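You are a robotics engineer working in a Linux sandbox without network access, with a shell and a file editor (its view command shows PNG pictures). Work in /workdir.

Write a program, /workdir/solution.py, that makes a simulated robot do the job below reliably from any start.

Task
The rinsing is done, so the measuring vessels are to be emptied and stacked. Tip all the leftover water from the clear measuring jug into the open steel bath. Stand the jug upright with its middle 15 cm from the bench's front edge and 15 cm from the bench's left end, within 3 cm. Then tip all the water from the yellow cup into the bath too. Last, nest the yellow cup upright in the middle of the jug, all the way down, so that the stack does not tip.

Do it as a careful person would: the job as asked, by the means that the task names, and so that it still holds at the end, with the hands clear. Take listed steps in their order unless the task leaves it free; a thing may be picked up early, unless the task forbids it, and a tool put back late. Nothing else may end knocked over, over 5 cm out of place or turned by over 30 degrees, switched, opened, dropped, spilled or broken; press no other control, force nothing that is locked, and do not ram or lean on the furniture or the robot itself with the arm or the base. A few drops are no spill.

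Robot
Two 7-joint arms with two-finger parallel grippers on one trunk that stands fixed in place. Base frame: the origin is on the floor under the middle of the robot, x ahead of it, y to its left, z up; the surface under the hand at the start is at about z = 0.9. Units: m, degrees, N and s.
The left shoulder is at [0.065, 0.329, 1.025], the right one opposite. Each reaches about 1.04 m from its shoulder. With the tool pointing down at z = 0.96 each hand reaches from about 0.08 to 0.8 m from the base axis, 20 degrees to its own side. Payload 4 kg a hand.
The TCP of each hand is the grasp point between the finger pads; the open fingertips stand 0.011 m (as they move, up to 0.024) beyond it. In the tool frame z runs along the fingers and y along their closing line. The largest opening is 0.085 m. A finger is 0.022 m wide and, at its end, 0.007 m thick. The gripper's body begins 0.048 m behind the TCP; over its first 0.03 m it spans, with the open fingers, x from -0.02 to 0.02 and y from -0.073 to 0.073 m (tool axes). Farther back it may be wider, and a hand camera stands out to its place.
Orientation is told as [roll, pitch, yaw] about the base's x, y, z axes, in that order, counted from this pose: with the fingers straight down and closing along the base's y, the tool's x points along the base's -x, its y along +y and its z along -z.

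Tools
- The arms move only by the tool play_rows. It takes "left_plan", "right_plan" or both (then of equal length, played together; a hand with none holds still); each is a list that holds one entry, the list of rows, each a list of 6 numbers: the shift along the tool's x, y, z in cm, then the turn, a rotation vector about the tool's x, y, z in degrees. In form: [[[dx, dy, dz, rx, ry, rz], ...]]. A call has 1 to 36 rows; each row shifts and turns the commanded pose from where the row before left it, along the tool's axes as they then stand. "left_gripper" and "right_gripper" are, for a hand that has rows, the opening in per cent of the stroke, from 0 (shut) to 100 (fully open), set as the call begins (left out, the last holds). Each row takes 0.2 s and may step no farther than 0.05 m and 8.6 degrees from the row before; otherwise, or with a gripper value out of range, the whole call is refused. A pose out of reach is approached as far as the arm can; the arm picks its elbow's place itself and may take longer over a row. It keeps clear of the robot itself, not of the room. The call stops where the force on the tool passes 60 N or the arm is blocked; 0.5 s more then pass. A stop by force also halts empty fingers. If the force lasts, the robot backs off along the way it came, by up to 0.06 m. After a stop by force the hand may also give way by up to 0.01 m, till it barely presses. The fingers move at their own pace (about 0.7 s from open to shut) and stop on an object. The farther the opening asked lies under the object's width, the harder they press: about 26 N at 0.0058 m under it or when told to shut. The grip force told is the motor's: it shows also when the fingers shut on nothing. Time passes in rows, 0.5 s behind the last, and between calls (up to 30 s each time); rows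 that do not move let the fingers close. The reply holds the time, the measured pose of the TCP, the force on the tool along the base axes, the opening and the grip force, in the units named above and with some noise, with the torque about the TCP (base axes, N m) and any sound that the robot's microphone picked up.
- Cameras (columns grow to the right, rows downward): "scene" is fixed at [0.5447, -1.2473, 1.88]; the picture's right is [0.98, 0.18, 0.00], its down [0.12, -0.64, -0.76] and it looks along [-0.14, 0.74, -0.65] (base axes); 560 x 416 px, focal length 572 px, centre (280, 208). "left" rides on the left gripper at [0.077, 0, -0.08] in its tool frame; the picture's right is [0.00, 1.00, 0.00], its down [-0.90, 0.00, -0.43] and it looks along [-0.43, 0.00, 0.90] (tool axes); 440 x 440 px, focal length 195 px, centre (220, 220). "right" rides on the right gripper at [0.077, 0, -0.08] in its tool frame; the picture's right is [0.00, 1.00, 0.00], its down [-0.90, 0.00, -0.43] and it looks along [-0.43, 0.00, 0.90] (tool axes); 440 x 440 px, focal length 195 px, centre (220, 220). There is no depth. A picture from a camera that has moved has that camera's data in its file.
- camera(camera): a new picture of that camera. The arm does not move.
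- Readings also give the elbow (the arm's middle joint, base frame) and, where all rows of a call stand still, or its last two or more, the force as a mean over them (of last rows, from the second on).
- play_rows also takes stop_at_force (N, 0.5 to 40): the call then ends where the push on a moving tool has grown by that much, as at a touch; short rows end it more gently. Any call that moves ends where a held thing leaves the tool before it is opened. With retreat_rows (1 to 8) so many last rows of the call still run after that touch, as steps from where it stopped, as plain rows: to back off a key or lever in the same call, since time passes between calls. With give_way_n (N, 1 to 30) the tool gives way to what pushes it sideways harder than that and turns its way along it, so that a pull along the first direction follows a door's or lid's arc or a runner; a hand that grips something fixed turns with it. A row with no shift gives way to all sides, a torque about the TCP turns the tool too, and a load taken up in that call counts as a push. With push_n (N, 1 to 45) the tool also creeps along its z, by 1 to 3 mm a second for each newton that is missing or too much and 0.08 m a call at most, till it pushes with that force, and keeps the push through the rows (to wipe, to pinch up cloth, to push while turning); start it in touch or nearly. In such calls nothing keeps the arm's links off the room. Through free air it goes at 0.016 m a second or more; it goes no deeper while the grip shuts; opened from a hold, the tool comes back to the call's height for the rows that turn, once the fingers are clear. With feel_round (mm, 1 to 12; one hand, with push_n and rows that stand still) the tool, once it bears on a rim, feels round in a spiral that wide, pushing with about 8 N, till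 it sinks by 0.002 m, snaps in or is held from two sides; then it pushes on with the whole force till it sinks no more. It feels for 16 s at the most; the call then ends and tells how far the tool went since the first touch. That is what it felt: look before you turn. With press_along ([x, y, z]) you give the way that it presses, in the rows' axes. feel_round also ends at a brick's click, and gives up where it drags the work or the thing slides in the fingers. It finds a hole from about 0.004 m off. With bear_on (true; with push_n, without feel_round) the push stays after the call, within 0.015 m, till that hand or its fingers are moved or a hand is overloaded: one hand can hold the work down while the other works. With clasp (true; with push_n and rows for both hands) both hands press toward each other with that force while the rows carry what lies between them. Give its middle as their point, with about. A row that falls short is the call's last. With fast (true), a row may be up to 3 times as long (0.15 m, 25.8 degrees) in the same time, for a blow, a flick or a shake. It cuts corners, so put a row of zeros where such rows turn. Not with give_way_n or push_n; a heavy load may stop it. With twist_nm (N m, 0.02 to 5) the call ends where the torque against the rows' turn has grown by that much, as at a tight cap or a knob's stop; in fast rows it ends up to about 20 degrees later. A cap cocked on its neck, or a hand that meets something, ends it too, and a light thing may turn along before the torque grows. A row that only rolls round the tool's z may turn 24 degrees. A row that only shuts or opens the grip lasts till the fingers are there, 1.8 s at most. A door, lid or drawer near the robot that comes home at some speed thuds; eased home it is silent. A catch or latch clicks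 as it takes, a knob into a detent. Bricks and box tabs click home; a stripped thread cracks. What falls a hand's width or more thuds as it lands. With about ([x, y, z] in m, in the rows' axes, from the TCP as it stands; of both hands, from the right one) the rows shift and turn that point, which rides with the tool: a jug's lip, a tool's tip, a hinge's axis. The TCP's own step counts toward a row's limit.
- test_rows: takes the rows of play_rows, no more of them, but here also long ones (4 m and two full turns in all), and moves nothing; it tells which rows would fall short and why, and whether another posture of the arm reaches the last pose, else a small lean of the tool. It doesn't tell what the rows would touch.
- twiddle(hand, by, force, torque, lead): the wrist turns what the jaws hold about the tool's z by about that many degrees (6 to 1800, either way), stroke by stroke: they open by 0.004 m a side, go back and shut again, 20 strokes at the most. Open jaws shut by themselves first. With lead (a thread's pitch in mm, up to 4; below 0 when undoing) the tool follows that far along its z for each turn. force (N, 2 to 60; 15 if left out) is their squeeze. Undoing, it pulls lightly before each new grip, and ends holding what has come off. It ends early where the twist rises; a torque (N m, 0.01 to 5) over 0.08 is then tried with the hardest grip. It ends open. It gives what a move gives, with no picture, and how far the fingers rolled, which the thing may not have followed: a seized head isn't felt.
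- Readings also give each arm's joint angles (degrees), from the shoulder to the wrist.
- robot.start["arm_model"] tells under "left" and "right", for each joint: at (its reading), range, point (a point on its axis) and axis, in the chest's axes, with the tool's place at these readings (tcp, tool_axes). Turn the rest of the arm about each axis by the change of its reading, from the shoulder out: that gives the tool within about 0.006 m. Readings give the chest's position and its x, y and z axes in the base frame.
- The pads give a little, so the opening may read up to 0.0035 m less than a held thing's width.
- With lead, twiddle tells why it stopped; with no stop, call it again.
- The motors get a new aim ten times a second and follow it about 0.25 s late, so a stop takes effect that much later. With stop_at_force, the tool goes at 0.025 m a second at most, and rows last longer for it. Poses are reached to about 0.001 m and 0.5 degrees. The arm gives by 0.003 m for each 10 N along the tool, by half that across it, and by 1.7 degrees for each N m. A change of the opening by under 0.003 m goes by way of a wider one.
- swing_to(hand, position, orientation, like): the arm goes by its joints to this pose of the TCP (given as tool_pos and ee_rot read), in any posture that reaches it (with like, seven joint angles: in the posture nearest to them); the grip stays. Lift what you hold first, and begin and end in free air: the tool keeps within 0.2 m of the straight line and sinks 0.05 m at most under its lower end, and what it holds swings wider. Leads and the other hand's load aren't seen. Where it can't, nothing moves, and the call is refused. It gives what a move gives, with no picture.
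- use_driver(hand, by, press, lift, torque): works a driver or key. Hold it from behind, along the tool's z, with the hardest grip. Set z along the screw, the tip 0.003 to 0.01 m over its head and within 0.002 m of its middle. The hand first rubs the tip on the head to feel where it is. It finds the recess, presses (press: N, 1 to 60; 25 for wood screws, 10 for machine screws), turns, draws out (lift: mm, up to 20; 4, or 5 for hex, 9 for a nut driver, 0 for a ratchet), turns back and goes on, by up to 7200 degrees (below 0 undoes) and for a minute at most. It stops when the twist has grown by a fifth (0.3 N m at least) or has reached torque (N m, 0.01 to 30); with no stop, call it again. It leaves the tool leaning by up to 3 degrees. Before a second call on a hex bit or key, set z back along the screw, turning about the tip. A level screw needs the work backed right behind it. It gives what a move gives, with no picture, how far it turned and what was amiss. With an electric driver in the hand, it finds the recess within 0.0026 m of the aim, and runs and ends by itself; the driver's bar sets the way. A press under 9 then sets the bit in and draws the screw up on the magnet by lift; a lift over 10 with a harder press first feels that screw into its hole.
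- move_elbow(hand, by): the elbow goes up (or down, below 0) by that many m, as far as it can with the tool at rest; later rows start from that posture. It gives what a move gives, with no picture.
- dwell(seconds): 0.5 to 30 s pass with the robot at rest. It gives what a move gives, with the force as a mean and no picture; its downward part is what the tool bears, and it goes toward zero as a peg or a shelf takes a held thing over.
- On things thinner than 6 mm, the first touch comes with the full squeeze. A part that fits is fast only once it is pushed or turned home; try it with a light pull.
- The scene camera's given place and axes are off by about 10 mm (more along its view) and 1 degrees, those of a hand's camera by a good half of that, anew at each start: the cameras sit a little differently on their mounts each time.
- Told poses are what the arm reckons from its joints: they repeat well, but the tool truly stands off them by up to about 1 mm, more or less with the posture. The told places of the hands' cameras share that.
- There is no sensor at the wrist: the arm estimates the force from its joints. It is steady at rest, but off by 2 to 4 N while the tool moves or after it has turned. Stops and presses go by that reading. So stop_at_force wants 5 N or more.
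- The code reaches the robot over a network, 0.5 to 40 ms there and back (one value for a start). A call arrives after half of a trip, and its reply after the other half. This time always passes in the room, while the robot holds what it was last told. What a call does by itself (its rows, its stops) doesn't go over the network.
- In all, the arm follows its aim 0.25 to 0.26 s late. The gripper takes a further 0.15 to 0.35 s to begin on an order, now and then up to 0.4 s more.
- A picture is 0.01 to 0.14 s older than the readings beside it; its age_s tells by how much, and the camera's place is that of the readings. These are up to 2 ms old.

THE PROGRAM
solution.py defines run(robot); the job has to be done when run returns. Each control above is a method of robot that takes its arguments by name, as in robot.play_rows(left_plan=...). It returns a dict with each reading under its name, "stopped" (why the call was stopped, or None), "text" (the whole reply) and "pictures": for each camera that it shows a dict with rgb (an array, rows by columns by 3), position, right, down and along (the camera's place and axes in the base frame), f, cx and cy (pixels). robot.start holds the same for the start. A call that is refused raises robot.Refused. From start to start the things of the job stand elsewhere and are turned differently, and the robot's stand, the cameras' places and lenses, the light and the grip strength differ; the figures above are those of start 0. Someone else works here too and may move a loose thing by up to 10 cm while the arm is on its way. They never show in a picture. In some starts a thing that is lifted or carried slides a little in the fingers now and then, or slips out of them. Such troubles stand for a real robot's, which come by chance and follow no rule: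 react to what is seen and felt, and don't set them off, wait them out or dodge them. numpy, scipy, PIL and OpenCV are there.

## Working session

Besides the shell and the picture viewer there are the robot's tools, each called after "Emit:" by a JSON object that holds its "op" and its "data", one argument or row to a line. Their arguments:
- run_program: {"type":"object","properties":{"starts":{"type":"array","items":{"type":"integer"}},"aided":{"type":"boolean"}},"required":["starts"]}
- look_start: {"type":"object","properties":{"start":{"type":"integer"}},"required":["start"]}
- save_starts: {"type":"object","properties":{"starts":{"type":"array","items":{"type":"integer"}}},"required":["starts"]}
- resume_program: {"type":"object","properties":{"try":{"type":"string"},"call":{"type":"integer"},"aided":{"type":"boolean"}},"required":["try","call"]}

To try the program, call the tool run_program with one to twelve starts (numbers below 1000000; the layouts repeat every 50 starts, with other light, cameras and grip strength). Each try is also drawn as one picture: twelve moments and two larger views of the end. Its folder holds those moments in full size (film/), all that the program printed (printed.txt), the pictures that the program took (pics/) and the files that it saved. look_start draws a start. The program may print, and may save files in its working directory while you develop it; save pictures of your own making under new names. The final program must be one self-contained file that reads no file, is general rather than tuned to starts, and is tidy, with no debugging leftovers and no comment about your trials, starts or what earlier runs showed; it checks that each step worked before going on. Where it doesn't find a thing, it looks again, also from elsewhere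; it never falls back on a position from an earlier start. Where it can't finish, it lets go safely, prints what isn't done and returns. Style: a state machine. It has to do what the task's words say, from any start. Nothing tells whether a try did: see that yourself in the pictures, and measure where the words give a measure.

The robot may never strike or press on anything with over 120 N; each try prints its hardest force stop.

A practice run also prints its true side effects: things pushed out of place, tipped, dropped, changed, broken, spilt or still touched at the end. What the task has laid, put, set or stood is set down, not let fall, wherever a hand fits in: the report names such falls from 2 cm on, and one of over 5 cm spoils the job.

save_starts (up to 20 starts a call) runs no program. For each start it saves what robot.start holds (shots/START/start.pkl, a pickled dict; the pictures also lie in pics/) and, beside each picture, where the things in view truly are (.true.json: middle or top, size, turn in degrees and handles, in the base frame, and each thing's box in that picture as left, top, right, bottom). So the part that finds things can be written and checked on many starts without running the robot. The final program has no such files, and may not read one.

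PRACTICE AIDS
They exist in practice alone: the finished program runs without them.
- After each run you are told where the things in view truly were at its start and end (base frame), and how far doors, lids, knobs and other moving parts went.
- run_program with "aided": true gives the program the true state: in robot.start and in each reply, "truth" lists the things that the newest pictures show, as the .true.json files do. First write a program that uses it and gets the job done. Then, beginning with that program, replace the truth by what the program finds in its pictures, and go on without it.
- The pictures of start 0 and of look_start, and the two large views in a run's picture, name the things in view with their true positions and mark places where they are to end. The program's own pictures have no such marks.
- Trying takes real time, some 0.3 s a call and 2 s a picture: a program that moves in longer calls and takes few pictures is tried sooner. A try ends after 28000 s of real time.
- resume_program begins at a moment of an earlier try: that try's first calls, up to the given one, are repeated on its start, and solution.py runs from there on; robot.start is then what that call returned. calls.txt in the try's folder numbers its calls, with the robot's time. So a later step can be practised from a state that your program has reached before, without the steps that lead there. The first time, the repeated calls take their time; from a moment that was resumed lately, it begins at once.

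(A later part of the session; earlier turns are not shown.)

```bash
cd /workdir && wc -l src/*.py && cat src/a_geom.py src/m_body.py src/k_room.py
```

```text
  298 src/a_geom.py
  142 src/b_view.py
  101 src/c_calib.py
  224 src/d_find.py
   73 src/k_room.py
  128 src/m_body.py
  248 src/n_plan.py
  337 src/s_job.py
 1551 total
"""Empty the measuring jug and the yellow cup into the bath, then stack them.

Lengths are in metres and angles in degrees. A pose is a 4 x 4 matrix in the
base frame; most functions also take stacks of poses. A vessel's own frame has
its origin in the middle of its foot, z along its axis and, for the jug, x
toward the handle.
"""
from contextlib import suppress
from dataclasses import dataclass
from enum import Enum, auto
from itertools import combinations, product

import cv2
import numpy as np
from scipy import ndimage
from scipy.optimize import least_squares, minimize
from scipy.spatial.distance import cdist
from scipy.spatial.transform import Rotation

X, Y, Z = np.eye(3)
HANDS = ("left", "right")

BENCH_Z = 0.9
BENCH_DEPTH = 0.7
WORK_LENGTH = 1.2                   # the part of the bench that is searched
GOAL = np.array([0.15, 0.15])       # from the left end and from the front edge

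BATH_OUTER = np.array([0.135, 0.088])       # half sizes of the top frame
BATH_OPENING = np.array([0.106, 0.058])
BATH_BULK = np.array([0.137, 0.095])        # with the knob, on either side
BATH_TOP = BENCH_Z + 0.18

STROKE = 0.085
TOOL_DOWN = np.diag([-1.0, 1.0, -1.0])      # the tool's axes at zero roll, pitch and yaw
EYE = np.array([0.077, 0.0, -0.08])         # the hand camera in the tool frame
EYE_SQUINT = 25.5                           # it looks this far toward the fingers


# ------------------------------------------------------------------ geometry

def unit(v):
    return v / np.maximum(np.linalg.norm(v, axis=-1, keepdims=True), 1e-12)


def heading(angle):
    """The level unit vector at this angle from x."""
    a = np.radians(angle)
    return np.stack([np.cos(a), np.sin(a), np.zeros_like(a)], -1)


def bearing(v):
    return np.degrees(np.arctan2(v[..., 1], v[..., 0]))


def wrap(angle):
    return (angle + 180.0) % 360.0 - 180.0


def shift(v):
    v = np.asarray(v, float)
    pose = np.broadcast_to(np.eye(4), v.shape[:-1] + (4, 4)).copy()
    pose[..., :3, 3] = v
    return pose


def turn(axis, angle=1.0):
    vector = np.radians(angle)[..., None] * np.asarray(axis, float)
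    pose = shift(np.zeros_like(vector))
    matrices = Rotation.from_rotvec(vector.reshape(-1, 3)).as_matrix()
    pose[..., :3, :3] = matrices.reshape(vector.shape + (3,))
    return pose


def inverse(pose):
    return np.linalg.inv(pose)


def origin(pose):
    return pose[..., :3, 3]


def yaw_of(pose):
    return bearing(pose[..., :3, 0])


def tilt_of(pose):
    return np.degrees(np.arccos(np.clip(pose[..., 2, 2], -1, 1)))


def transform(pose, points):
    return points @ np.swapaxes(pose[..., :3, :3], -1, -2) + pose[..., None, :3, 3]


def standing(x, y, yaw=0.0):
    """The pose of a thing that stands upright on the bench."""
    return shift(np.stack(np.broadcast_arrays(x, y, BENCH_Z), -1)) @ turn(Z, yaw)


def apart(a, b):
    """The level distance between two poses."""
    return np.linalg.norm((origin(a) - origin(b))[..., :2], axis=-1)


def difference(a, b):
    """Shift and rotation vector that lead from pose a to pose b, in a's axes."""
    step = inverse(a) @ b
    return origin(step), Rotation.from_matrix(step[..., :3, :3]).as_rotvec(degrees=True)


def between(a, b, share):
    move, spin = difference(a, b)
    share = np.asarray(share, float)
    return a @ shift(share[..., None] * move) @ turn(spin, share)


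def subdivide(keys, step, step_turn):
    """The path through the key poses in steps no longer than those given."""
    path = [keys[0]]
    for a, b in zip(keys, keys[1:]):
        move, spin = map(np.linalg.norm, difference(a, b))
        if move > 1e-5 or spin > 1e-3:
            count = int(np.ceil(max(move / step, spin / step_turn)))
            path.extend(between(a, b, np.arange(1, count + 1) / count))


def ring(radius, height, count):
    return radius * heading(np.arange(count) * 360.0 / count) + height * Z


def grid(*axes):
    """Every combination of the values, as one flat array for each axis."""
    return [a.ravel().astype(float) for a in np.meshgrid(*axes, indexing="ij")]


def balls(centres, radius):
    centres = np.asarray(centres, float)
    return np.concatenate([centres, np.full(centres.shape[:-1] + (1,), radius)], -1)


def carry_balls(pose, shape):
    """A shape made of balls (x, y, z, radius), moved by a pose."""
    centres = transform(pose, shape[:, :3])
    return np.concatenate([centres, np.broadcast_to(shape[:, 3:], centres.shape[:-1] + (1,))], -1)


# ------------------------------------------------------------------- vessels

@dataclass(frozen=True, eq=False)
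class Vessel:
    name: str
    foot: float             # radius at the foot
    rim: float              # radius at the rim
    height: float
    dry_tilt: float         # no water runs out up to this tilt
    wet_warmth: float       # its floor looks greyer than this while water covers it
    alike: np.ndarray       # the turns about its axis that leave it as it is
    handle: np.ndarray      # balls
    spout: np.ndarray       # balls

    def radius(self, height):
        return self.foot + (self.rim - self.foot) * np.clip(height / self.height, 0, 1)

    def outline(self, count=48):
        return np.vstack([ring(self.foot, 0.0, count), ring(self.rim, self.height, count)])

    def shape(self):
        wall = [ring(self.radius(h), h, 12) for h in np.linspace(0, self.height, 3)]
        return np.vstack([balls(np.vstack(wall), 0.002), self.handle, self.spout])


NO_BALLS = np.zeros((0, 4))
JUG = Vessel("jug", 0.051, 0.06, 0.145, 52.0, 0.48, turn(Z, [0.0]),
             balls([[0.072, 0, 0.128]] + [[0.093, 0, z] for z in (0.125, 0.098, 0.07, 0.045)], 0.012),
             balls([[-0.067, 0, 0.142]], 0.005))
CUP = Vessel("cup", 0.027, 0.0365, 0.1, 32.0, 2.4, turn(Z, np.arange(0.0, 360.0, 12.0)), NO_BALLS, NO_BALLS)
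JUG_FLOOR = 0.004
JUG_MIDDLE = np.array([0.006, 0.0, 0.0])    # between its axis and the middle of its whole length


# ---------------------------------------------------------------------- arms

def fingertip_reach(width):
    """How far the fingertips stand beyond the TCP at this opening."""
    return float(np.interp(width, [0.0, 0.03, 0.056, 0.074, STROKE], [0.024, 0.023, 0.0197, 0.015, 0.011]))


def hand_shape(width):
    """Balls round the fingers, the gripper, its cameras and the wrist, in the tool frame."""
    tip, half = fingertip_reach(width), width / 2
    shape = [[0, 0, -0.072, 0.028], [0.083, 0, -0.096, 0.027],
             [-0.042, 0, -0.093, 0.022], [-0.042, 0, -0.115, 0.022],
             [0, 0, -0.125, 0.043], [0, 0, -0.165, 0.044], [0, 0, -0.21, 0.046],
             [0, 0, -0.26, 0.052], [0, 0, -0.309, 0.06]]
    for side in (-1, 1):
        shape += [[0, side * (half + 0.004), tip - 0.009, 0.012],
                  [0, side * (half + 0.006), tip - 0.028, 0.012],
                  [0, side * (half + 0.016), tip - 0.054, 0.018],
                  [0, side * (0.047 + 0.3 * half), tip - 0.086, 0.02],
                  [0, side * 0.018, -0.088, 0.028],
                  [0.06, side * 0.025, -0.158, 0.028]]
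    return np.array(shape)


class Arm:
    """Kinematics of one arm; joint angles are in radians here."""

    LIMIT_MARGIN = np.radians(2.5)
    REACH_MARGIN = 0.008

    def __init__(self, model, chest):
        self.known = np.radians(model["at"])
        self.low, self.high = np.radians(model["range"]).T + [[self.LIMIT_MARGIN], [-self.LIMIT_MARGIN]]
        self.points = transform(chest, np.array(model["point"]))
        self.axes = unit(np.array(model["axis"]) @ chest[:3, :3].T)
        self.cross = np.cross(np.eye(3), self.axes[:, None])
        tool = shift(model["tcp"])
        tool[:3, :3] = Rotation.from_matrix(np.transpose(model["tool_axes"])).as_matrix()
        self.tool = chest @ tool
        upright, points, axes = self.forward(np.zeros(7))
        self.upright_axes = upright[:3, :3]
        self.signs = np.sign(axes[:, 1] + axes[:, 2])
        self.shoulder = np.array([*points[0, :2], points[1, 2]])
        self.upper, self.fore, self.hand = np.diff([*points[[1, 3, 5], 2], upright[2, 3]])

    def forward(self, q):
        """The tool's pose and each joint's place and axis."""
        chain = shift(np.zeros(q.shape[:-1] + (3,)))
        points, axes = [], []
        for i, (point, axis, cross) in enumerate(zip(self.points, self.axes, self.cross)):
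            points.append(chain[..., :3, :3] @ point + origin(chain))
            axes.append(chain[..., :3, :3] @ axis)
            angle = (q[..., i] - self.known[i])[..., None, None]
            joint = np.eye(3) + np.sin(angle) * cross + (1 - np.cos(angle)) * (cross @ cross)
            chain[..., :3, :3] = chain[..., :3, :3] @ joint
            chain[..., :3, 3] = points[-1] - chain[..., :3, :3] @ point
        return chain @ self.tool, np.stack(points, -2), np.stack(axes, -2)

    def wrist(self, pose):
        """The wrist's place, from the shoulder."""
        return origin(pose) - self.hand * pose[..., :3, 2] - self.shoulder

    def posture(self, pose):
        """The joint angles with the elbow on top, and the reach left over."""
        wrist = self.wrist(pose)
        span = np.linalg.norm(wrist, axis=-1)
        cosine = (span ** 2 - self.upper ** 2 - self.fore ** 2) / (2 * self.upper * self.fore)
        bend = np.arccos(np.clip(cosine, -1, 1))
        lean = np.arccos(wrist[..., 2] / span) - np.arctan2(
            self.fore * np.sin(bend), self.upper + self.fore * np.cos(bend))
        forearm = turn(Z, bearing(wrist)) @ turn(Y, np.degrees(lean + bend))
        m = np.swapaxes(forearm[..., :3, :3], -1, -2) @ pose[..., :3, :3] @ self.upright_axes.T
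        q = np.stack([np.radians(bearing(wrist)), lean, np.zeros_like(lean), bend,
                      np.arctan2(m[..., 1, 2], m[..., 0, 2]), np.arccos(np.clip(m[..., 2, 2], -1, 1)),
                      np.arctan2(m[..., 2, 1], -m[..., 2, 0])], -1)
        return q * self.signs, self.upper + self.fore - self.REACH_MARGIN - span

    def strain(self, pose):
        """How awkward a pose is for the arm; infinite where it is out of reach."""
        q, spare = self.posture(pose)
        bend_left = np.degrees(np.minimum(self.high[3] - q[..., 3], self.high[5] - q[..., 5]))
        off_axis = np.linalg.norm(self.wrist(pose)[..., :2], axis=-1)
        cost = (np.clip(1 - spare / 0.05, 0, 1) ** 2 + 0.6 * np.clip(1 - bend_left / 15, 0, 1) ** 2
                + np.clip(1 - off_axis / 0.15, 0, 1) + 0.5 * np.clip(1 - np.degrees(np.abs(q[..., 5])) / 20, 0, 1)
                + 0.02 * (q[..., 4] ** 2 + q[..., 6] ** 2))
        return np.where((spare > 0) & (bend_left > 0), cost, np.inf)

    def follow(self, q, paths):
        """Joint angles along each path by least joint motion, and the worst miss on it."""
        lever = 0.3
        trail, worst = [], np.zeros(len(paths))
        for aim in np.swapaxes(paths, 0, 1):
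            for _ in range(4):
                tool, points, axes = self.forward(q)
                spin = 0.5 * np.cross(tool[:, :3, :3], aim[:, :3, :3], axis=1).sum(2)
                error = np.hstack([origin(aim) - origin(tool), lever * spin])[..., None]
                columns = np.concatenate([np.cross(axes, origin(tool)[:, None] - points), lever * axes], -1)
                step = self._joint_step(columns, error)
                stuck = ((q >= self.high) & (step > 0)) | ((q <= self.low) & (step < 0))
                if stuck.any():
                    step = self._joint_step(columns * ~stuck[..., None], error)
                q = np.clip(q + np.clip(step, -0.25, 0.25), self.low, self.high)
            worst = np.maximum(worst, np.linalg.norm(error[..., 0], axis=1))
            trail.append(q)
        return np.stack(trail, 1), worst

    @staticmethod
    def _joint_step(columns, error):
        normal = np.swapaxes(columns, 1, 2) @ columns + 1e-4 * np.eye(6)
        return (columns @ np.linalg.solve(normal, error))[..., 0]

    def links(self, q):
        """Balls round the upper arm and the forearm."""
        points = self.forward(q)[1]
        shoulder, elbow, wrist = (points[..., i, None, :] for i in (1, 3, 5))
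        share = np.linspace(0, 1, 6, endpoint=False)[:, None]
        return balls(np.concatenate([shoulder + share * (elbow - shoulder),
                                     elbow + share * (wrist - elbow)], -2), 0.06)


# ----------------------------------------------------------------- the robot

class Trouble(Exception):
    """A step did not go as planned."""


@dataclass(frozen=True)
class Pace:
    """The longest shift and turn of one row, and the touch in newtons that ends the move."""
    step: float
    turn: float
    touch: float = 0.0


STEADY = Pace(0.022, 5.0)
GENTLE = Pace(0.012, 3.5)
POURING = Pace(0.008, 1.6)
WARY = Pace(0.005, 1.5, 7.0)
FEELING = Pace(0.0015, 1.0, 5.0)


class Body:
    """The robot's controls and readings, in terms of poses."""

    MOST_ROWS = 36

    def __init__(self, robot):
        self.robot = robot
        self.readings = robot.start
        chest = shift(robot.start["chest position"])
        chest[:3, :3] = np.transpose(robot.start["chest axes"])
        self.arms = {hand: Arm(robot.start["arm_model"][hand], chest) for hand in HANDS}
        self.cameras = {name: Camera(name) for name in ("scene", *HANDS)}

    def pose(self, hand):
        pose = shift(self.readings[f"{hand}_tool_pos"])
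        turned = Rotation.from_euler("xyz", self.readings[f"{hand}_ee_rot"], degrees=True)
        pose[:3, :3] = turned.as_matrix() @ TOOL_DOWN
        return pose

    def joints(self, hand):
        return np.radians(self.readings[f"{hand}_joint angles"])

    def width(self, hand):
        return self.readings[f"{hand}_width"]

    def shape(self, hands=HANDS):
        return np.vstack([part for hand in hands for part in (
            self.arms[hand].links(self.joints(hand)),
            carry_balls(self.pose(hand), hand_shape(self.width(hand))))])

    def gap_from_idle(self, hand, shape):
        """The least distance of each set of balls from the other arm."""
        idle = self.shape([other for other in HANDS if other != hand])
        gaps = cdist(shape[..., :3].reshape(-1, 3), idle[:, :3]) - idle[:, 3]
        return (gaps.min(1).reshape(shape.shape[:-1]) - shape[..., 3]).min(-1)

    def first_views(self):
        return [View(self.cameras[name], picture, self.shape())
                for name, picture in self.robot.start["pictures"].items()]

    def view(self, name):
        return View(self.cameras[name], self.robot.camera(camera=name)["pictures"][name], self.shape())

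    def _call(self, control, **arguments):
        try:
            self.readings = control(**arguments)
        except self.robot.Refused as refusal:
            raise Trouble(f"the robot refused a move ({refusal})") from refusal
        return self.readings["stopped"]

    def _rows(self, hand, keys, pace):
        path = subdivide([self.pose(hand), *keys], pace.step, pace.turn)
        if len(path) < 2:
            return [[0.0] * 6]
        moves, spins = difference(path[:-1], path[1:])
        return np.hstack([100 * moves, spins]).tolist()

    def accepts(self, hand, keys):
        """Whether the arm can run through the key poses from where it is."""
        try:
            reply = self.robot.test_rows(**{f"{hand}_plan": [self._rows(hand, keys, Pace(0.5, 60.0))]})
        except self.robot.Refused:
            return False
        return f"{hand} hand would fall short" not in reply

    def play(self, hand, keys, pace):
        """Run through the key poses; returns why the arm stopped early, or None."""
        rows = self._rows(hand, keys, pace)
        options = {"stop_at_force": pace.touch} if pace.touch else {}
        for first in range(0, len(rows), self.MOST_ROWS):
            plan = {f"{hand}_plan": [rows[first:first + self.MOST_ROWS]]}
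            stopped = self._call(self.robot.play_rows, **plan, **options)
            if stopped:
                return stopped
        return None

    def move(self, hand, keys, pace):
        self._check_arrival(hand, keys[-1], self.play(hand, keys, pace))

    def swing(self, hand, pose):
        """Go to a pose in free air and arrive with the elbow on top."""
        angles = Rotation.from_matrix(pose[:3, :3] @ TOOL_DOWN).as_euler("xyz", degrees=True)
        like = np.degrees(self.arms[hand].posture(pose)[0])
        try:
            stopped = self._call(self.robot.swing_to, hand=hand, position=origin(pose).tolist(),
                                 orientation=angles.tolist(), like=like.tolist())
        except Trouble:
            if not self.accepts(hand, [pose]):
                raise
            stopped = self.play(hand, [pose], STEADY)
        self._check_arrival(hand, pose, stopped)

    def _check_arrival(self, hand, pose, stopped):
        move, spin = map(np.linalg.norm, difference(self.pose(hand), pose))
        if stopped or move > 0.012 or spin > 4:
            raise Trouble(f"the {hand} hand did not arrive ({stopped or 'out of reach'})")

    def grip(self, hand, width):
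        """Set the opening and return what it has come to."""
        still = {f"{hand}_plan": [[[0.0] * 6] * 3], f"{hand}_gripper": 100 * min(width / STROKE, 1.0)}
        self._call(self.robot.play_rows, **still)
        return self.width(hand)

    def wait(self, seconds):
        self._call(self.robot.dwell, seconds=seconds)


# ----------------------------------------------------------------- obstacles

SWING_Z = BATH_TOP + 0.1        # the TCP swings freely from this height on


class Room:
    """Where things are, and how far a shape keeps from them."""

    def __init__(self):
        self.bench = standing(0.2, 0.3, -90.0)      # straight ahead is where to look until it has been seen
        self.bath = None
        self.clutter = None
        self.places = {}

    @property
    def goal(self):
        return self.bench @ shift([*GOAL, 0])

    def point(self, along, inward):
        return origin(self.bench @ shift([along, inward, 0]))

    def free_spots(self, vessel):
        """Places away from the goal where the vessel could stand, and how tight each is."""
        along, inward = grid(np.arange(0.08, 0.8, 0.035), np.arange(vessel.rim + 0.035, 0.43, 0.035))
        spots = self.bench @ shift(np.stack([along, inward, 0 * along], -1))
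        shape = carry_balls(spots, vessel.shape())
        gap = np.minimum(self.gap(shape, (vessel,)), self.clutter.gap(shape))
        free = (gap > 0.02) & ((apart(spots, self.goal) > 0.14) | (vessel is JUG))
        cost = np.clip(1 - gap / 0.06, 0, 1) + np.clip(1 - inward / 0.12, 0, 1) + apart(spots, self.goal)
        return spots[free], cost[free]

    def beside_bath(self, centres):
        """The level distance from the bath's bulk; negative over it."""
        out = np.abs(transform(inverse(self.bath), centres)[..., :2]) - BATH_BULK
        return np.linalg.norm(np.maximum(out, 0), axis=-1) + np.minimum(out.max(-1), 0)

    def gap(self, shape, ignore=()):
        """The least distance of each set of balls from the wall, the bath and the standing vessels."""
        centres, height = shape[..., :3], shape[..., 2]
        gaps = BENCH_DEPTH - 0.02 - transform(inverse(self.bench), centres)[..., 1]
        if self.bath is not None:
            gaps = np.minimum(gaps, self._from_post(self.beside_bath(centres), height - BATH_TOP))
        for vessel, place in self.places.items():
            if vessel not in ignore:
                local = transform(inverse(place), centres)
                beside = np.linalg.norm(local[..., :2], axis=-1) - vessel.radius(local[..., 2])
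                gaps = np.minimum(gaps, self._from_post(beside, local[..., 2] - vessel.height))
                for *centre, radius in (*vessel.handle, *vessel.spout):
                    gaps = np.minimum(gaps, np.linalg.norm(local - centre, axis=-1) - radius)
        return (gaps - shape[..., 3]).min(-1)

    @staticmethod
    def _from_post(beside, above):
        outside = np.hypot(np.maximum(beside, 0), np.maximum(above, 0))
        return outside + np.minimum(np.maximum(beside, above), 0)


def viewpoint(arm, room, target, eye, spin=0.0):
    """A pose in free air whose camera is as near as may be to the eye and faces the target."""
    across = np.arange(-0.8, 0.81, 0.04)
    offsets = np.stack(grid(across, across, np.arange(-0.08, 0.09, 0.04)), -1)
    offsets = offsets[np.linalg.norm(eye + offsets - arm.shoulder, axis=1) < 1.0]
    along = unit(target - eye - offsets)
    right = unit(np.cross(along, heading(bearing(target - arm.shoulder)) + Z))
    camera = shift(eye + offsets)
    camera[:, :3, :3] = np.stack([np.cross(right, along), right, along], -1)
    poses = camera @ turn(Z, spin) @ turn(Y, EYE_SQUINT - 13) @ shift(-EYE)
    clear = room.gap(carry_balls(poses, hand_shape(STROKE))) > 0.08
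    cost = 10 * np.linalg.norm(offsets, axis=1) + arm.strain(poses)
    cost[~clear | (poses[:, 2, 3] < SWING_Z)] = np.inf
    return poses[cost.argmin()]
```

```bash
cd /workdir && cat src/n_plan.py
```

```text
# --------------------------------------------------------------------- holds

POUR_TILT = 110.0
DRAIN_SECONDS = 2.5
LIFT = 0.03                     # a carry begins and ends this far over the bench


@dataclass(frozen=True, eq=False)
class Hold:
    """A way to hold a vessel."""
    hand: str
    vessel: Vessel
    grasp: np.ndarray       # the tool's pose in the vessel's frame
    opening: float          # of the fingers, before and after
    width: float            # of the fingers, while they hold
    lips: tuple = ()        # the places round the rim where water can run out past the fingers
    looseness: float = 0.0  # a cost for a hold in which the vessel turns more easily

    def fits(self, width):
        return -0.06 * self.width - 0.004 < width - self.width < 0.005

    def rise(self):
        """How far the open hand has to go up to be over the rim."""
        hand = carry_balls(self.grasp, hand_shape(self.opening))
        return self.vessel.height + 0.012 - (hand[:, 2] - hand[:, 3]).min()


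def slanted(toward, slant):
    """The tool with its fingers leaning from straight down toward a heading, and its camera on top."""
    return turn(Z, toward) @ turn(Y, -slant) @ turn(X, 180.0)


def rim_pinches():
    for hand, angle, side, way, slant in product(HANDS, (48, 66, 85, 103, 120), (-1, 1), (-90, 90), (10, 28, 40)):
        depth = 0.022 - slant / 4000
        grasp = turn(Z, side * angle) @ shift([0.058, 0, JUG.height - depth]) @ turn(Y, 4.0) @ slanted(way, slant)
        lips = tuple(lip for lip in (180, -side * 130, -side * 100, -side * 70) if abs(wrap(lip - side * angle)) > 80)
        yield Hold(hand, JUG, grasp, 0.04, 0.007, lips, (40 - slant) / 25)


def side_grips():
    for hand, slant in product(HANDS, (25, 40, 52, 65)):
        grasp = shift(0.074 * Z) @ slanted(0.0, slant) @ shift(-0.005 * Z)
        yield Hold(hand, CUP, grasp, STROKE, 0.0718, (-75, -60, 60, 75))


def top_grips():
    for hand in HANDS:
        yield Hold(hand, CUP, shift(0.104 * Z) @ slanted(0.0, 0.0), STROKE, 0.0729)


RIM_PINCHES, SIDE_GRIPS, TOP_GRIPS = list(rim_pinches()), list(side_grips()), list(top_grips())


def set_downs(places):
    return shift([LIFT * Z, 0 * Z]) @ places[:, None]


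def squeeze(gap, comfortable, least):
    """The cost of a narrow gap."""
    return np.where(gap > least, np.clip(1 - gap / comfortable, 0, None) ** 2, np.inf)


class Planner:
    """Chooses holds and paths.

    A use (pours, stands, nests, or what rests_for returns) tells for a hold
    the runs of vessel poses that would do, and what each costs in itself.
    """

    def __init__(self, body, room):
        self.body = body
        self.room = room
        self.shunned = {hand: [] for hand in HANDS}

    def shun(self, hand, tool):
        """Prefer other tool poses to this one from now on."""
        self.shunned[hand].append(tool)

    def pours(self, hold):
        vessel = hold.vessel
        progress = np.linspace(0, 1, 5)
        shape = np.vstack([vessel.shape(), carry_balls(hold.grasp, hand_shape(hold.width))])
        aim, swerve, along, across = grid(range(0, 360, 15), (-40, 0, 40), (-0.055, 0, 0.055), (-0.012, 0, 0.012))
        spots = transform(self.room.bath, np.stack([along, across, np.full_like(aim, BATH_TOP - BENCH_Z)], -1))
        streams = shift(spots)[:, None] @ turn(Z, aim[:, None] + swerve[:, None] * progress) @ shift(-0.01 * X)
        runs, costs = [], []
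        for lip in hold.lips:
            by_spout = lip == 180
            edge = turn(Z, lip) @ shift([vessel.rim + 0.006 * by_spout, 0, vessel.height])
            tipped = turn(Y, vessel.dry_tilt + (POUR_TILT - vessel.dry_tilt) * progress) @ inverse(edge)
            moved = carry_balls(tipped, shape)
            near_lip = np.linalg.norm(moved[..., :2], axis=-1) < 0.17
            fall = 0.022 - ((moved[..., 2] - moved[..., 3]) * near_lip).min(-1)
            runs.append(streams @ shift(fall[:, None] * Z) @ tipped)
            twist = 1 - (hold.grasp[:3, 1] @ heading(lip)) ** 2
            costs.append(twist + 0.3 * (not by_spout) + (fall[2:].max() / 0.09) ** 4 + 0.003 * np.abs(swerve)
                         + 4 * np.abs(along) + 25 * np.abs(across))
        return np.concatenate(runs), np.concatenate(costs)

    def stands(self, _):
        places = self.room.goal @ turn(Z, np.arange(0.0, 360.0, 10.0)) @ shift(-JUG_MIDDLE)
        return set_downs(places), np.zeros(len(places))

    def nests(self, hold):
        floor = shift(origin(self.room.places[JUG]) + JUG_FLOOR * Z)
        outward = unit(origin(floor) - self.body.arms[hold.hand].shoulder)
        heights = np.array([JUG.height + 0.014, 0.09, LIFT])
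        leans = np.array([0.0, 7.0, 14.0])
        leaning = shift(heights[:, None] * Z) @ turn(np.cross(outward, Z), leans[:, None] * [1, 0.5, 0])
        runs = floor @ leaning[:, None] @ CUP.alike[:, None]
        return runs.reshape(-1, len(heights), 4, 4), np.repeat(leans / 40, len(CUP.alike))

    def rests_for(self, holds, *uses):
        """Set-downs on free spots from which one of the holds can take the vessel on to the uses."""
        vessel = holds[0].vessel
        spots, cost = self.room.free_spots(vessel)
        cost += np.min([self.pick_cost(hold, spots[:, None] @ vessel.alike).min(1)
                        + sum(self.least_cost(hold, use) for use in uses) for hold in holds], 0)
        return self.rests(spots, cost)

    @staticmethod
    def rests(spots, cost):
        places = (spots[:, None] @ CUP.alike).reshape(-1, 4, 4)
        return lambda _: (set_downs(places), np.repeat(cost, len(CUP.alike)))

    def cost(self, hold, tools, loaded, ignore=()):
        """How awkward and how tight each tool pose is; infinite where it cannot be had."""
        arm = self.body.arms[hold.hand]
        cost = arm.strain(tools)
        for tool in self.shunned[hold.hand]:
            cost += (apart(tools, tool) < 0.03) & (np.abs(tools - tool).max((-1, -2)) < 0.25)
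        within = np.isfinite(cost)
        if within.any():
            tools, ignore = tools[within], (hold.vessel, *ignore)
            shape = np.concatenate([carry_balls(tools, hand_shape(hold.opening)),
                                    arm.links(arm.posture(tools)[0])], -2)
            gap = (shape[..., 2] - shape[..., 3]).min(-1) - BENCH_Z
            if loaded:
                shape = np.concatenate([shape, carry_balls(tools @ inverse(hold.grasp), hold.vessel.shape())], -2)
            cost[within] += (3 * squeeze(np.minimum(gap, self.room.gap(shape, ignore)), 0.03, 0.0)
                             + 2 * squeeze(self.room.clutter.gap(shape), 0.025, -0.015)
                             + squeeze(self.body.gap_from_idle(hold.hand, shape), 0.08, 0.01))
        return cost

    def pick_cost(self, hold, places):
        tools = shift([hold.rise() * Z, 0 * Z]) @ (places @ hold.grasp)[..., None, :, :]
        return self.cost(hold, tools, False).max(-1)

    def options(self, hold, use):
        """The use's runs that can be had, as tool poses, the cheapest first; and their costs."""
        runs, cost = use(hold)
        tools = runs @ hold.grasp
        likely = np.argsort(cost + self.body.arms[hold.hand].strain(tools).max(1))[:1000 // runs.shape[1] ** 2 * 2]
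        ignore = (JUG,) if use == self.nests else ()
        cost = cost[likely] + self.cost(hold, tools[likely], True, ignore).max(1)
        order = np.argsort(cost)[:np.isfinite(cost).sum()]
        return tools[likely[order]], cost[order]

    def least_cost(self, hold, use):
        return self.options(hold, use)[1].min(initial=np.inf)

    def eased(self, hand, tool, height, draw, lean):
        """The tool's pose raised to a height, and drawn and leant back toward the shoulder."""
        outward = heading(bearing(origin(tool) - self.body.arms[hand].shoulder))
        place = origin(tool) + np.maximum(height - tool[2, 3], 0)[:, None] * Z - draw[:, None] * outward
        return shift(place) @ turn(np.cross(outward, Z), lean) @ shift(-origin(tool)) @ tool

    def best_path(self, hold, paths, cost, loaded):
        """Of some paths, each a few key poses, the best one; None if all are blocked."""
        share = np.linspace(0, 1, 9)[1:, None]
        tools = np.concatenate([between(paths[:, k], paths[:, k + 1], share) for k in range(paths.shape[1] - 1)])
        along = self.cost(hold, tools, loaded)
        cost = cost + along.max(0) + 2 * along.mean(0)
        if loaded:
            cost[tilt_of(tools @ inverse(hold.grasp)).max(0) > hold.vessel.dry_tilt + 2] = np.inf
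        return paths[cost.argmin()] if np.isfinite(cost.min()) else None

    def hover(self, hold, tool):
        """A pose in free air to which the empty hand can go straight from this one, or None."""
        draw, lean = grid((0, 0.05, 0.1, 0.16), (0, 12, 25))
        ends = self.eased(hold.hand, tool, np.full_like(draw, SWING_Z), draw, lean)
        path = self.best_path(hold, np.stack(np.broadcast_arrays(tool, ends), 1), 2 * draw + lean / 100, False)
        return None if path is None else path[-1]

    def route(self, hold, start, end):
        """The key poses that carry the vessel from one tool pose to another, or None."""
        rise, draw, lean = grid((0, 0.04, 0.08, 0.12, 0.15, 0.18), (0, 0.05, 0.1, 0.16, 0.24), (0, 14))
        height = min(start[2, 3], end[2, 3]) + rise
        paths, costs = [], []
        for first, last in ((1, 1), (1, 0), (0, 1)):
            paths.append(np.stack(np.broadcast_arrays(
                start, self.eased(hold.hand, start, height, first * draw, first * lean),
                self.eased(hold.hand, end, height, last * draw, last * lean), end), 1))
            costs.append(rise + (first + last) * (draw + lean / 100))
        path = self.best_path(hold, np.concatenate(paths), np.concatenate(costs), True)
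        return None if path is None else path[1:]

    def rehearse(self, hold, q, keys):
        """The joint angles after the arm has run through the key poses; None if it would not get through."""
        arm = self.body.arms[hold.hand]
        trail, miss = arm.follow(q[None], subdivide(keys, 0.025, 6.0)[None])
        links = arm.links(trail[0])
        clear = self.room.gap(links, (hold.vessel,)).min() > 0 and (links[..., 2] - links[..., 3]).min() > BENCH_Z + 0.02
        return trail[0, -1] if clear and miss[0] < 0.003 else None

    def carries(self, hold, use, q, start, tries):
        """Routes to a run of the use, each with that run and the joint angles after it has been run both ways."""
        runs = self.options(hold, use)[0]
        for index in np.unique(np.geomspace(1, max(len(runs), 1), tries).astype(int))[:len(runs)]:
            run = runs[index - 1]
            route = self.route(hold, start, run[0])
            if route is not None:
                after = self.rehearse(hold, q, [start, *route, *run, *run[::-1]])
                if after is not None:
                    yield route, run, after

    def choose(self, holds, uses, tries=25):
        """The best hold that serves all uses in turn, the tool's pose for it and the hover; or None."""
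        ranked = []
        for hold in holds:
            places = self.room.places[hold.vessel] @ hold.vessel.alike
            cost = self.pick_cost(hold, places) + hold.looseness
            for use in reversed(uses):
                if np.isfinite(cost).any():
                    cost += self.least_cost(hold, use)
            ranked += [(cost[k], hold, places[k]) for k in np.argsort(cost)[:4] if np.isfinite(cost[k])]
        DEBUG.update(ranked=len(ranked))
        for n, (c, hold, place) in enumerate(sorted(ranked, key=lambda entry: entry[0])[:tries]):
            hover = self.hover(hold, shift(hold.rise() * Z) @ place @ hold.grasp)
            if hover is not None and self._serves(hold, place, hover, uses):
                DEBUG.update(n=n, cost=c)
                return hold, place @ hold.grasp, hover
        return None

    def _serves(self, hold, place, hover, uses):
        tool = place @ hold.grasp
        start = shift(LIFT * Z) @ tool
        q = self.rehearse(hold, self.body.arms[hold.hand].posture(hover)[0],
                          [hover, shift(hold.rise() * Z) @ tool, tool, start])
        for use in uses:
            carry = None if q is None else next(self.carries(hold, use, q, start, 4), None)
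            if carry is None:
                return False
            start, q = carry[1][0], carry[2]
        return True
```

```bash
cd /workdir && cat src/s_job.py
```

```text
# ------------------------------------------------------------------- the job

class State(Enum):
    SURVEY = auto()
    INSPECT = auto()
    CHOOSE = auto()
    TAKE = auto()
    POUR = auto()
    SET_DOWN = auto()
    NEST = auto()
    CHECK_STACK = auto()
    RECOVER = auto()
    LET_GO = auto()
    END = auto()


class Job:
    """The state machine. Each state's method does one step, checks it and returns the next state."""

    PATIENCE = 12           # setbacks after which nothing new is picked up
    MOST_POURS = 3
    SURVEY_SPOTS = ((0.15, 0.15, -55), (0.35, 0.4, 0), (0.55, 0.15, 55))

    def __init__(self, robot):
        self.body = Body(robot)
        self.room = Room()
        self.planner = Planner(self.body, self.room)
        self.calibration_views = self.body.first_views()
        self.views = []                     # taken for the next state to judge
        self.surveys = self.setbacks = 0
        self.pours = {JUG: 0, CUP: 0}
        self.wet = {JUG: True, CUP: True}
        self.nested = False
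        self.hold = self.aim = self.hover = None
        self.holding = False
        self.agenda = []                    # the states and uses still to come with this hold
        self.way_back = []                  # the poses that right a tipped vessel

    def run(self):
        steps = {State.SURVEY: self.survey, State.INSPECT: self.inspect, State.CHOOSE: self.choose,
                 State.TAKE: self.take, State.POUR: self.pour, State.SET_DOWN: self.set_down,
                 State.NEST: self.nest, State.CHECK_STACK: self.check_stack,
                 State.RECOVER: self.recover, State.LET_GO: self.let_go}
        state = State.SURVEY
        while state is not State.END:
            try:
                state = steps[state]()
            except Trouble as trouble:
                print(f"{state.name}: {trouble}")
                self.setbacks += 1
                state = State.RECOVER if self.setbacks < self.PATIENCE + 4 else State.LET_GO
        self.report()

    def report(self):
        steps = {"emptying the jug": not self.wet[JUG], "standing the jug in its place": self.jug_placed(0.022),
                 "emptying the cup": not self.wet[CUP], "nesting the cup in the jug": self.nested}
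        undone = [name for name, done in steps.items() if not done]
        print(f"Not done: {', '.join(undone)}." if undone else "Done: both vessels are empty and stacked in place.")

    # states

    def survey(self):
        """Look at the bench from several sides, each time from others."""
        body, room = self.body, self.room
        for hand in HANDS:
            self.guess_bench()
            self.withdraw(hand)
        self.views = self.overview()
        self.guess_bench()
        for hand in HANDS:
            for along, inward, spin in self.SURVEY_SPOTS:
                target = room.point(along, inward)
                eye = target + 0.5 * Z + 0.1 * (self.surveys > 0) * heading(135.0 * self.surveys)
                with suppress(Trouble):
                    body.swing(hand, viewpoint(body.arms[hand], room, target, eye, spin))
                    self.views.append(body.view(hand))
            self.park(hand)
        self.surveys += 1
        if room.clutter is None:
            self.measure_bench()
        return State.INSPECT

    def inspect(self):
        """Find everything anew, with both hands out of the way."""
        room = self.room
        overview = self.overview()
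        views, self.views = self.views + overview, []
        room.bath = find_bath(views, room.bench)
        found = {JUG: find_jug(views, room.bench, room.places.get(JUG))}
        if not self.nested:
            found[CUP] = find_cup(views, room.bench)
        room.places = {vessel: place for vessel, place in found.items() if place is not None}
        missing = [vessel.name for vessel in found if vessel not in room.places] + ["bath"] * (room.bath is None)
        if missing:
            print(f"INSPECT: no standing {' or '.join(missing)} is seen")
            self.setbacks += 3
            return State.SURVEY if self.setbacks <= self.PATIENCE else State.END
        room.clutter.carve(views, room)
        self.check_water(JUG, overview, room.places[JUG])
        return State.CHOOSE

    def choose(self):
        """Decide what to pick up next, how, and what to do with it."""
        if self.setbacks > self.PATIENCE:
            return State.END
        for detour, (holds, agenda) in enumerate(self.errands()):
            choice = self.planner.choose(holds, [use for _, use in agenda])
            if choice is not None:
                self.hold, self.aim, self.hover = choice
                self.agenda = agenda
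                self.setbacks += detour
                return State.TAKE
        return State.END

    def take(self):
        body, hold = self.body, self.hold
        above = shift(hold.rise() * Z)
        body.swing(hold.hand, self.hover)
        body.grip(hold.hand, hold.opening)
        body.move(hold.hand, [above @ self.aim], STEADY)
        self.aim = self.correction(hold, 0.012) @ self.aim
        body.move(hold.hand, [above @ self.aim, self.aim], WARY)
        if hold.vessel is CUP:
            self.correction(hold, 0.008)
        body.grip(hold.hand, 0.0)
        self.check_grip()
        self.holding = True
        body.move(hold.hand, [shift(LIFT * Z) @ self.aim], GENTLE)
        self.check_grip()
        return self.agenda[0][0]

    def pour(self):
        body, room, hold = self.body, self.room, self.hold
        run = self.carry()
        bath = find_bath(self.overview(), room.bench)
        if bath is not None and apart(bath, room.bath) > 0.015:
            room.bath = bath
            run = self.carry()
        self.way_back = run[::-1]
        body.move(hold.hand, run[1:], POURING)
        body.wait(DRAIN_SECONDS)
        self.check_grip()
        self.pours[hold.vessel] += 1
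        body.move(hold.hand, self.way_back, GENTLE)
        self.way_back = []
        self.agenda.pop(0)
        return self.agenda[0][0]

    def set_down(self):
        body, hold = self.body, self.hold
        self.feel_down(self.carry()[-1], 0.018)
        place = self.room.places[hold.vessel] = self.aim @ inverse(hold.grasp)
        if hold.vessel is CUP:
            self.check_water(CUP, [body.view(hold.hand)], place)
        self.release(hold.opening)
        self.withdraw(hold.hand)
        return State.INSPECT

    def nest(self):
        body, room, hold = self.body, self.room, self.hold
        run = self.carry()
        jug = find_jug([body.view(name) for name in body.cameras if name != hold.hand], room.bench, room.places[JUG])
        if jug is not None and apart(jug, room.places[JUG]) > 0.012:
            raise Trouble("the jug is not where it was")
        body.move(hold.hand, run[1:], WARY)
        self.feel_down(shift(-LIFT * Z) @ run[-1], 0.021)
        body.move(hold.hand, [shift(0.0015 * Z) @ body.pose(hold.hand)], GENTLE)
        self.release(hold.width + 0.008)
        self.rise(hold.hand)
        self.views = [body.view(hold.hand)]
        self.park(hold.hand)
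        return State.CHECK_STACK

    def check_stack(self):
        """The cup has to stand on the jug's floor, in its middle."""
        floor = self.room.places[JUG] @ shift(JUG_FLOOR * Z)
        from_above, self.views = self.views, []
        cup = fit_cup(from_above + self.overview(), floor, 3)
        self.nested = (cup_agreement(from_above, cup) > 0.75 and apart(cup, floor) < 0.012
                       and abs(cup[2, 3] - floor[2, 3]) < 0.008)
        if not self.nested:
            raise Trouble("the cup does not stand in the middle of the jug")
        return State.INSPECT

    def recover(self):
        """Put down what is still held, else clear the hands; then look again."""
        body, hold = self.body, self.hold
        if self.room.clutter is None:
            self.setbacks += 3
            return State.SURVEY
        if hold is not None:
            self.planner.shun(hold.hand, self.aim)
        if self.holding and hold.fits(body.width(hold.hand)):
            self.right_vessel()
            self.agenda = [(State.SET_DOWN, self.planner.rests(*self.room.free_spots(hold.vessel)))]
            return State.SET_DOWN
        if hold is not None:
            self.release(hold.opening)
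            self.withdraw(hold.hand)
        return State.INSPECT

    def let_go(self):
        """Lower what is held onto whatever lies under it, and clear the hand."""
        if self.holding:
            hand = self.hold.hand
            with suppress(Trouble):
                self.right_vessel()
                lowered = self.body.pose(hand)
                lowered[2, 3] = BENCH_Z + self.hold.grasp[2, 3] - 0.01
                self.body.play(hand, [lowered], WARY)
                self.release(self.hold.opening)
                self.withdraw(hand)
        return State.END

    # what the states share

    def errands(self):
        """The holds and the agenda for the next step of the job, then for detours that may make it possible."""
        planner = self.planner
        pour, stand, nest = (State.POUR, planner.pours), (State.SET_DOWN, planner.stands), (State.NEST, planner.nests)
        if self.wet[JUG] and self.pours[JUG] < self.MOST_POURS:
            holds, agenda = RIM_PINCHES, [pour, stand]
        elif not self.jug_placed(0.02 if self.pours[CUP] else 0.012):
            holds, agenda = RIM_PINCHES, [stand]
        elif self.wet[CUP] and self.pours[CUP] < self.MOST_POURS:
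            holds, agenda = SIDE_GRIPS, [pour, (State.SET_DOWN, planner.rests_for(TOP_GRIPS, planner.nests))]
        elif not self.nested:
            holds, agenda = TOP_GRIPS, [nest]
        else:
            return
        yield holds, agenda
        if holds is RIM_PINCHES:
            yield RIM_PINCHES, [(State.SET_DOWN, planner.rests_for(holds, *(use for _, use in agenda)))]
            yield SIDE_GRIPS, [(State.SET_DOWN, planner.rests_for(SIDE_GRIPS, planner.pours))]
        else:
            yield SIDE_GRIPS, [(State.SET_DOWN, planner.rests_for(holds, agenda[0][1]))]
        print(f"CHOOSE: no hand can get at the {holds[0].vessel.name} and take it where it has to go")

    def jug_placed(self, within):
        return JUG in self.room.places and apart(self.room.places[JUG] @ shift(JUG_MIDDLE), self.room.goal) < within

    def overview(self):
        return [self.body.view(name) for name in self.body.cameras]

    def guess_bench(self):
        if self.room.clutter is None:
            bench = find_bench(self.calibration_views + self.views)
            self.room.bench = self.room.bench if bench is None else bench

    def measure_bench(self):
        self.guess_bench()
        self.calibration_views += self.views
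        calibrated = calibrate(self.calibration_views, self.room.bench)
        bench = refine_bench(self.calibration_views, self.room.bench)
        if bench is None or not (calibrated or self.surveys > 1):
            raise Trouble("the bench is not seen well enough")
        self.room.bench, self.room.clutter = bench, Clutter(bench)

    def correction(self, hold, most):
        """The small shift from where the hand aims to where its camera sees the vessel."""
        expected, views = self.aim @ inverse(hold.grasp), [self.body.view(hold.hand)]
        if hold.vessel is JUG:
            place = find_jug(views, self.room.bench, expected, least=0.25)
        else:
            place = find_cup(views, self.room.bench)
        if place is None or apart(place, expected) > most:
            raise Trouble(f"the {hold.vessel.name} is not seen where it was")
        return shift(origin(place) - origin(expected))

    def check_water(self, vessel, views, place):
        if self.wet[vessel] and self.pours[vessel]:
            self.wet[vessel] = water_shows(views, vessel, place)

    def check_grip(self):
        if not self.hold.fits(self.body.width(self.hold.hand)):
            raise Trouble(f"the {self.hold.vessel.name} is not in the fingers")

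    def carry(self):
        """Take the vessel to where the agenda's next use begins, and return that use's tool poses."""
        body, hold = self.body, self.hold
        use = self.agenda[0][1]
        for route, run, _ in self.planner.carries(hold, use, body.joints(hold.hand), body.pose(hold.hand), 16):
            if body.accepts(hold.hand, [*route, *run]):
                self.aim = run[-1]
                body.move(hold.hand, route, STEADY)
                self.check_grip()
                return run
        raise Trouble(f"there is no way to carry the {hold.vessel.name} on")

    def feel_down(self, seated, slack):
        """Lower the vessel until it, or the hand, bears on something near the pose in which it is seated."""
        for _ in range(2):
            self.body.play(self.hold.hand, [shift(-0.012 * Z) @ seated], FEELING)
            self.check_grip()
            if self.body.pose(self.hold.hand)[2, 3] < seated[2, 3] + slack:
                return
        raise Trouble(f"something is in the way under the {self.hold.vessel.name}")

    def right_vessel(self):
        """Bring the held vessel back from a pour, or up from where it bears."""
        body, hold = self.body, self.hold
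        tool, to_vessel = body.pose(hold.hand), inverse(hold.grasp)
        way = [pose for pose in self.way_back if tilt_of(pose @ to_vessel) < tilt_of(tool @ to_vessel)]
        in_jug = hold.vessel is CUP and apart(tool, self.room.places[JUG]) < JUG.rim
        lift = BENCH_Z + LIFT + in_jug * (JUG.height - 0.015) - (tool @ to_vessel)[2, 3]
        self.way_back = []
        body.play(hold.hand, way or [shift(max(lift, 0) * Z) @ tool], GENTLE)

    def release(self, opening):
        self.body.grip(self.hold.hand, opening)
        self.holding = False

    def rise(self, hand):
        """Take the empty hand straight up off a vessel, and on into free air."""
        tool, hold = self.body.pose(hand), self.hold
        keys = [shift(max(SWING_Z + 0.04 - tool[2, 3], 0) * Z) @ tool]
        if hold is not None and hold.hand == hand and tool[2, 3] < SWING_Z:
            above = shift(hold.rise() * Z) @ tool
            hover = self.planner.hover(hold, above)
            keys = keys if hover is None else [above, hover]
        self.body.play(hand, keys, STEADY)

    def park(self, hand):
        """Take the hand out of the way, to where its camera overlooks the work."""
        arm = self.body.arms[hand]
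        eye = arm.shoulder + 0.42 * heading(35 * np.sign(arm.shoulder[1])) + 0.4 * Z
        self.body.swing(hand, viewpoint(arm, self.room, self.room.point(0.3, 0.3), eye))

    def withdraw(self, hand):
        self.rise(hand)
        self.park(hand)


def run(robot):
    Job(robot).run()
```

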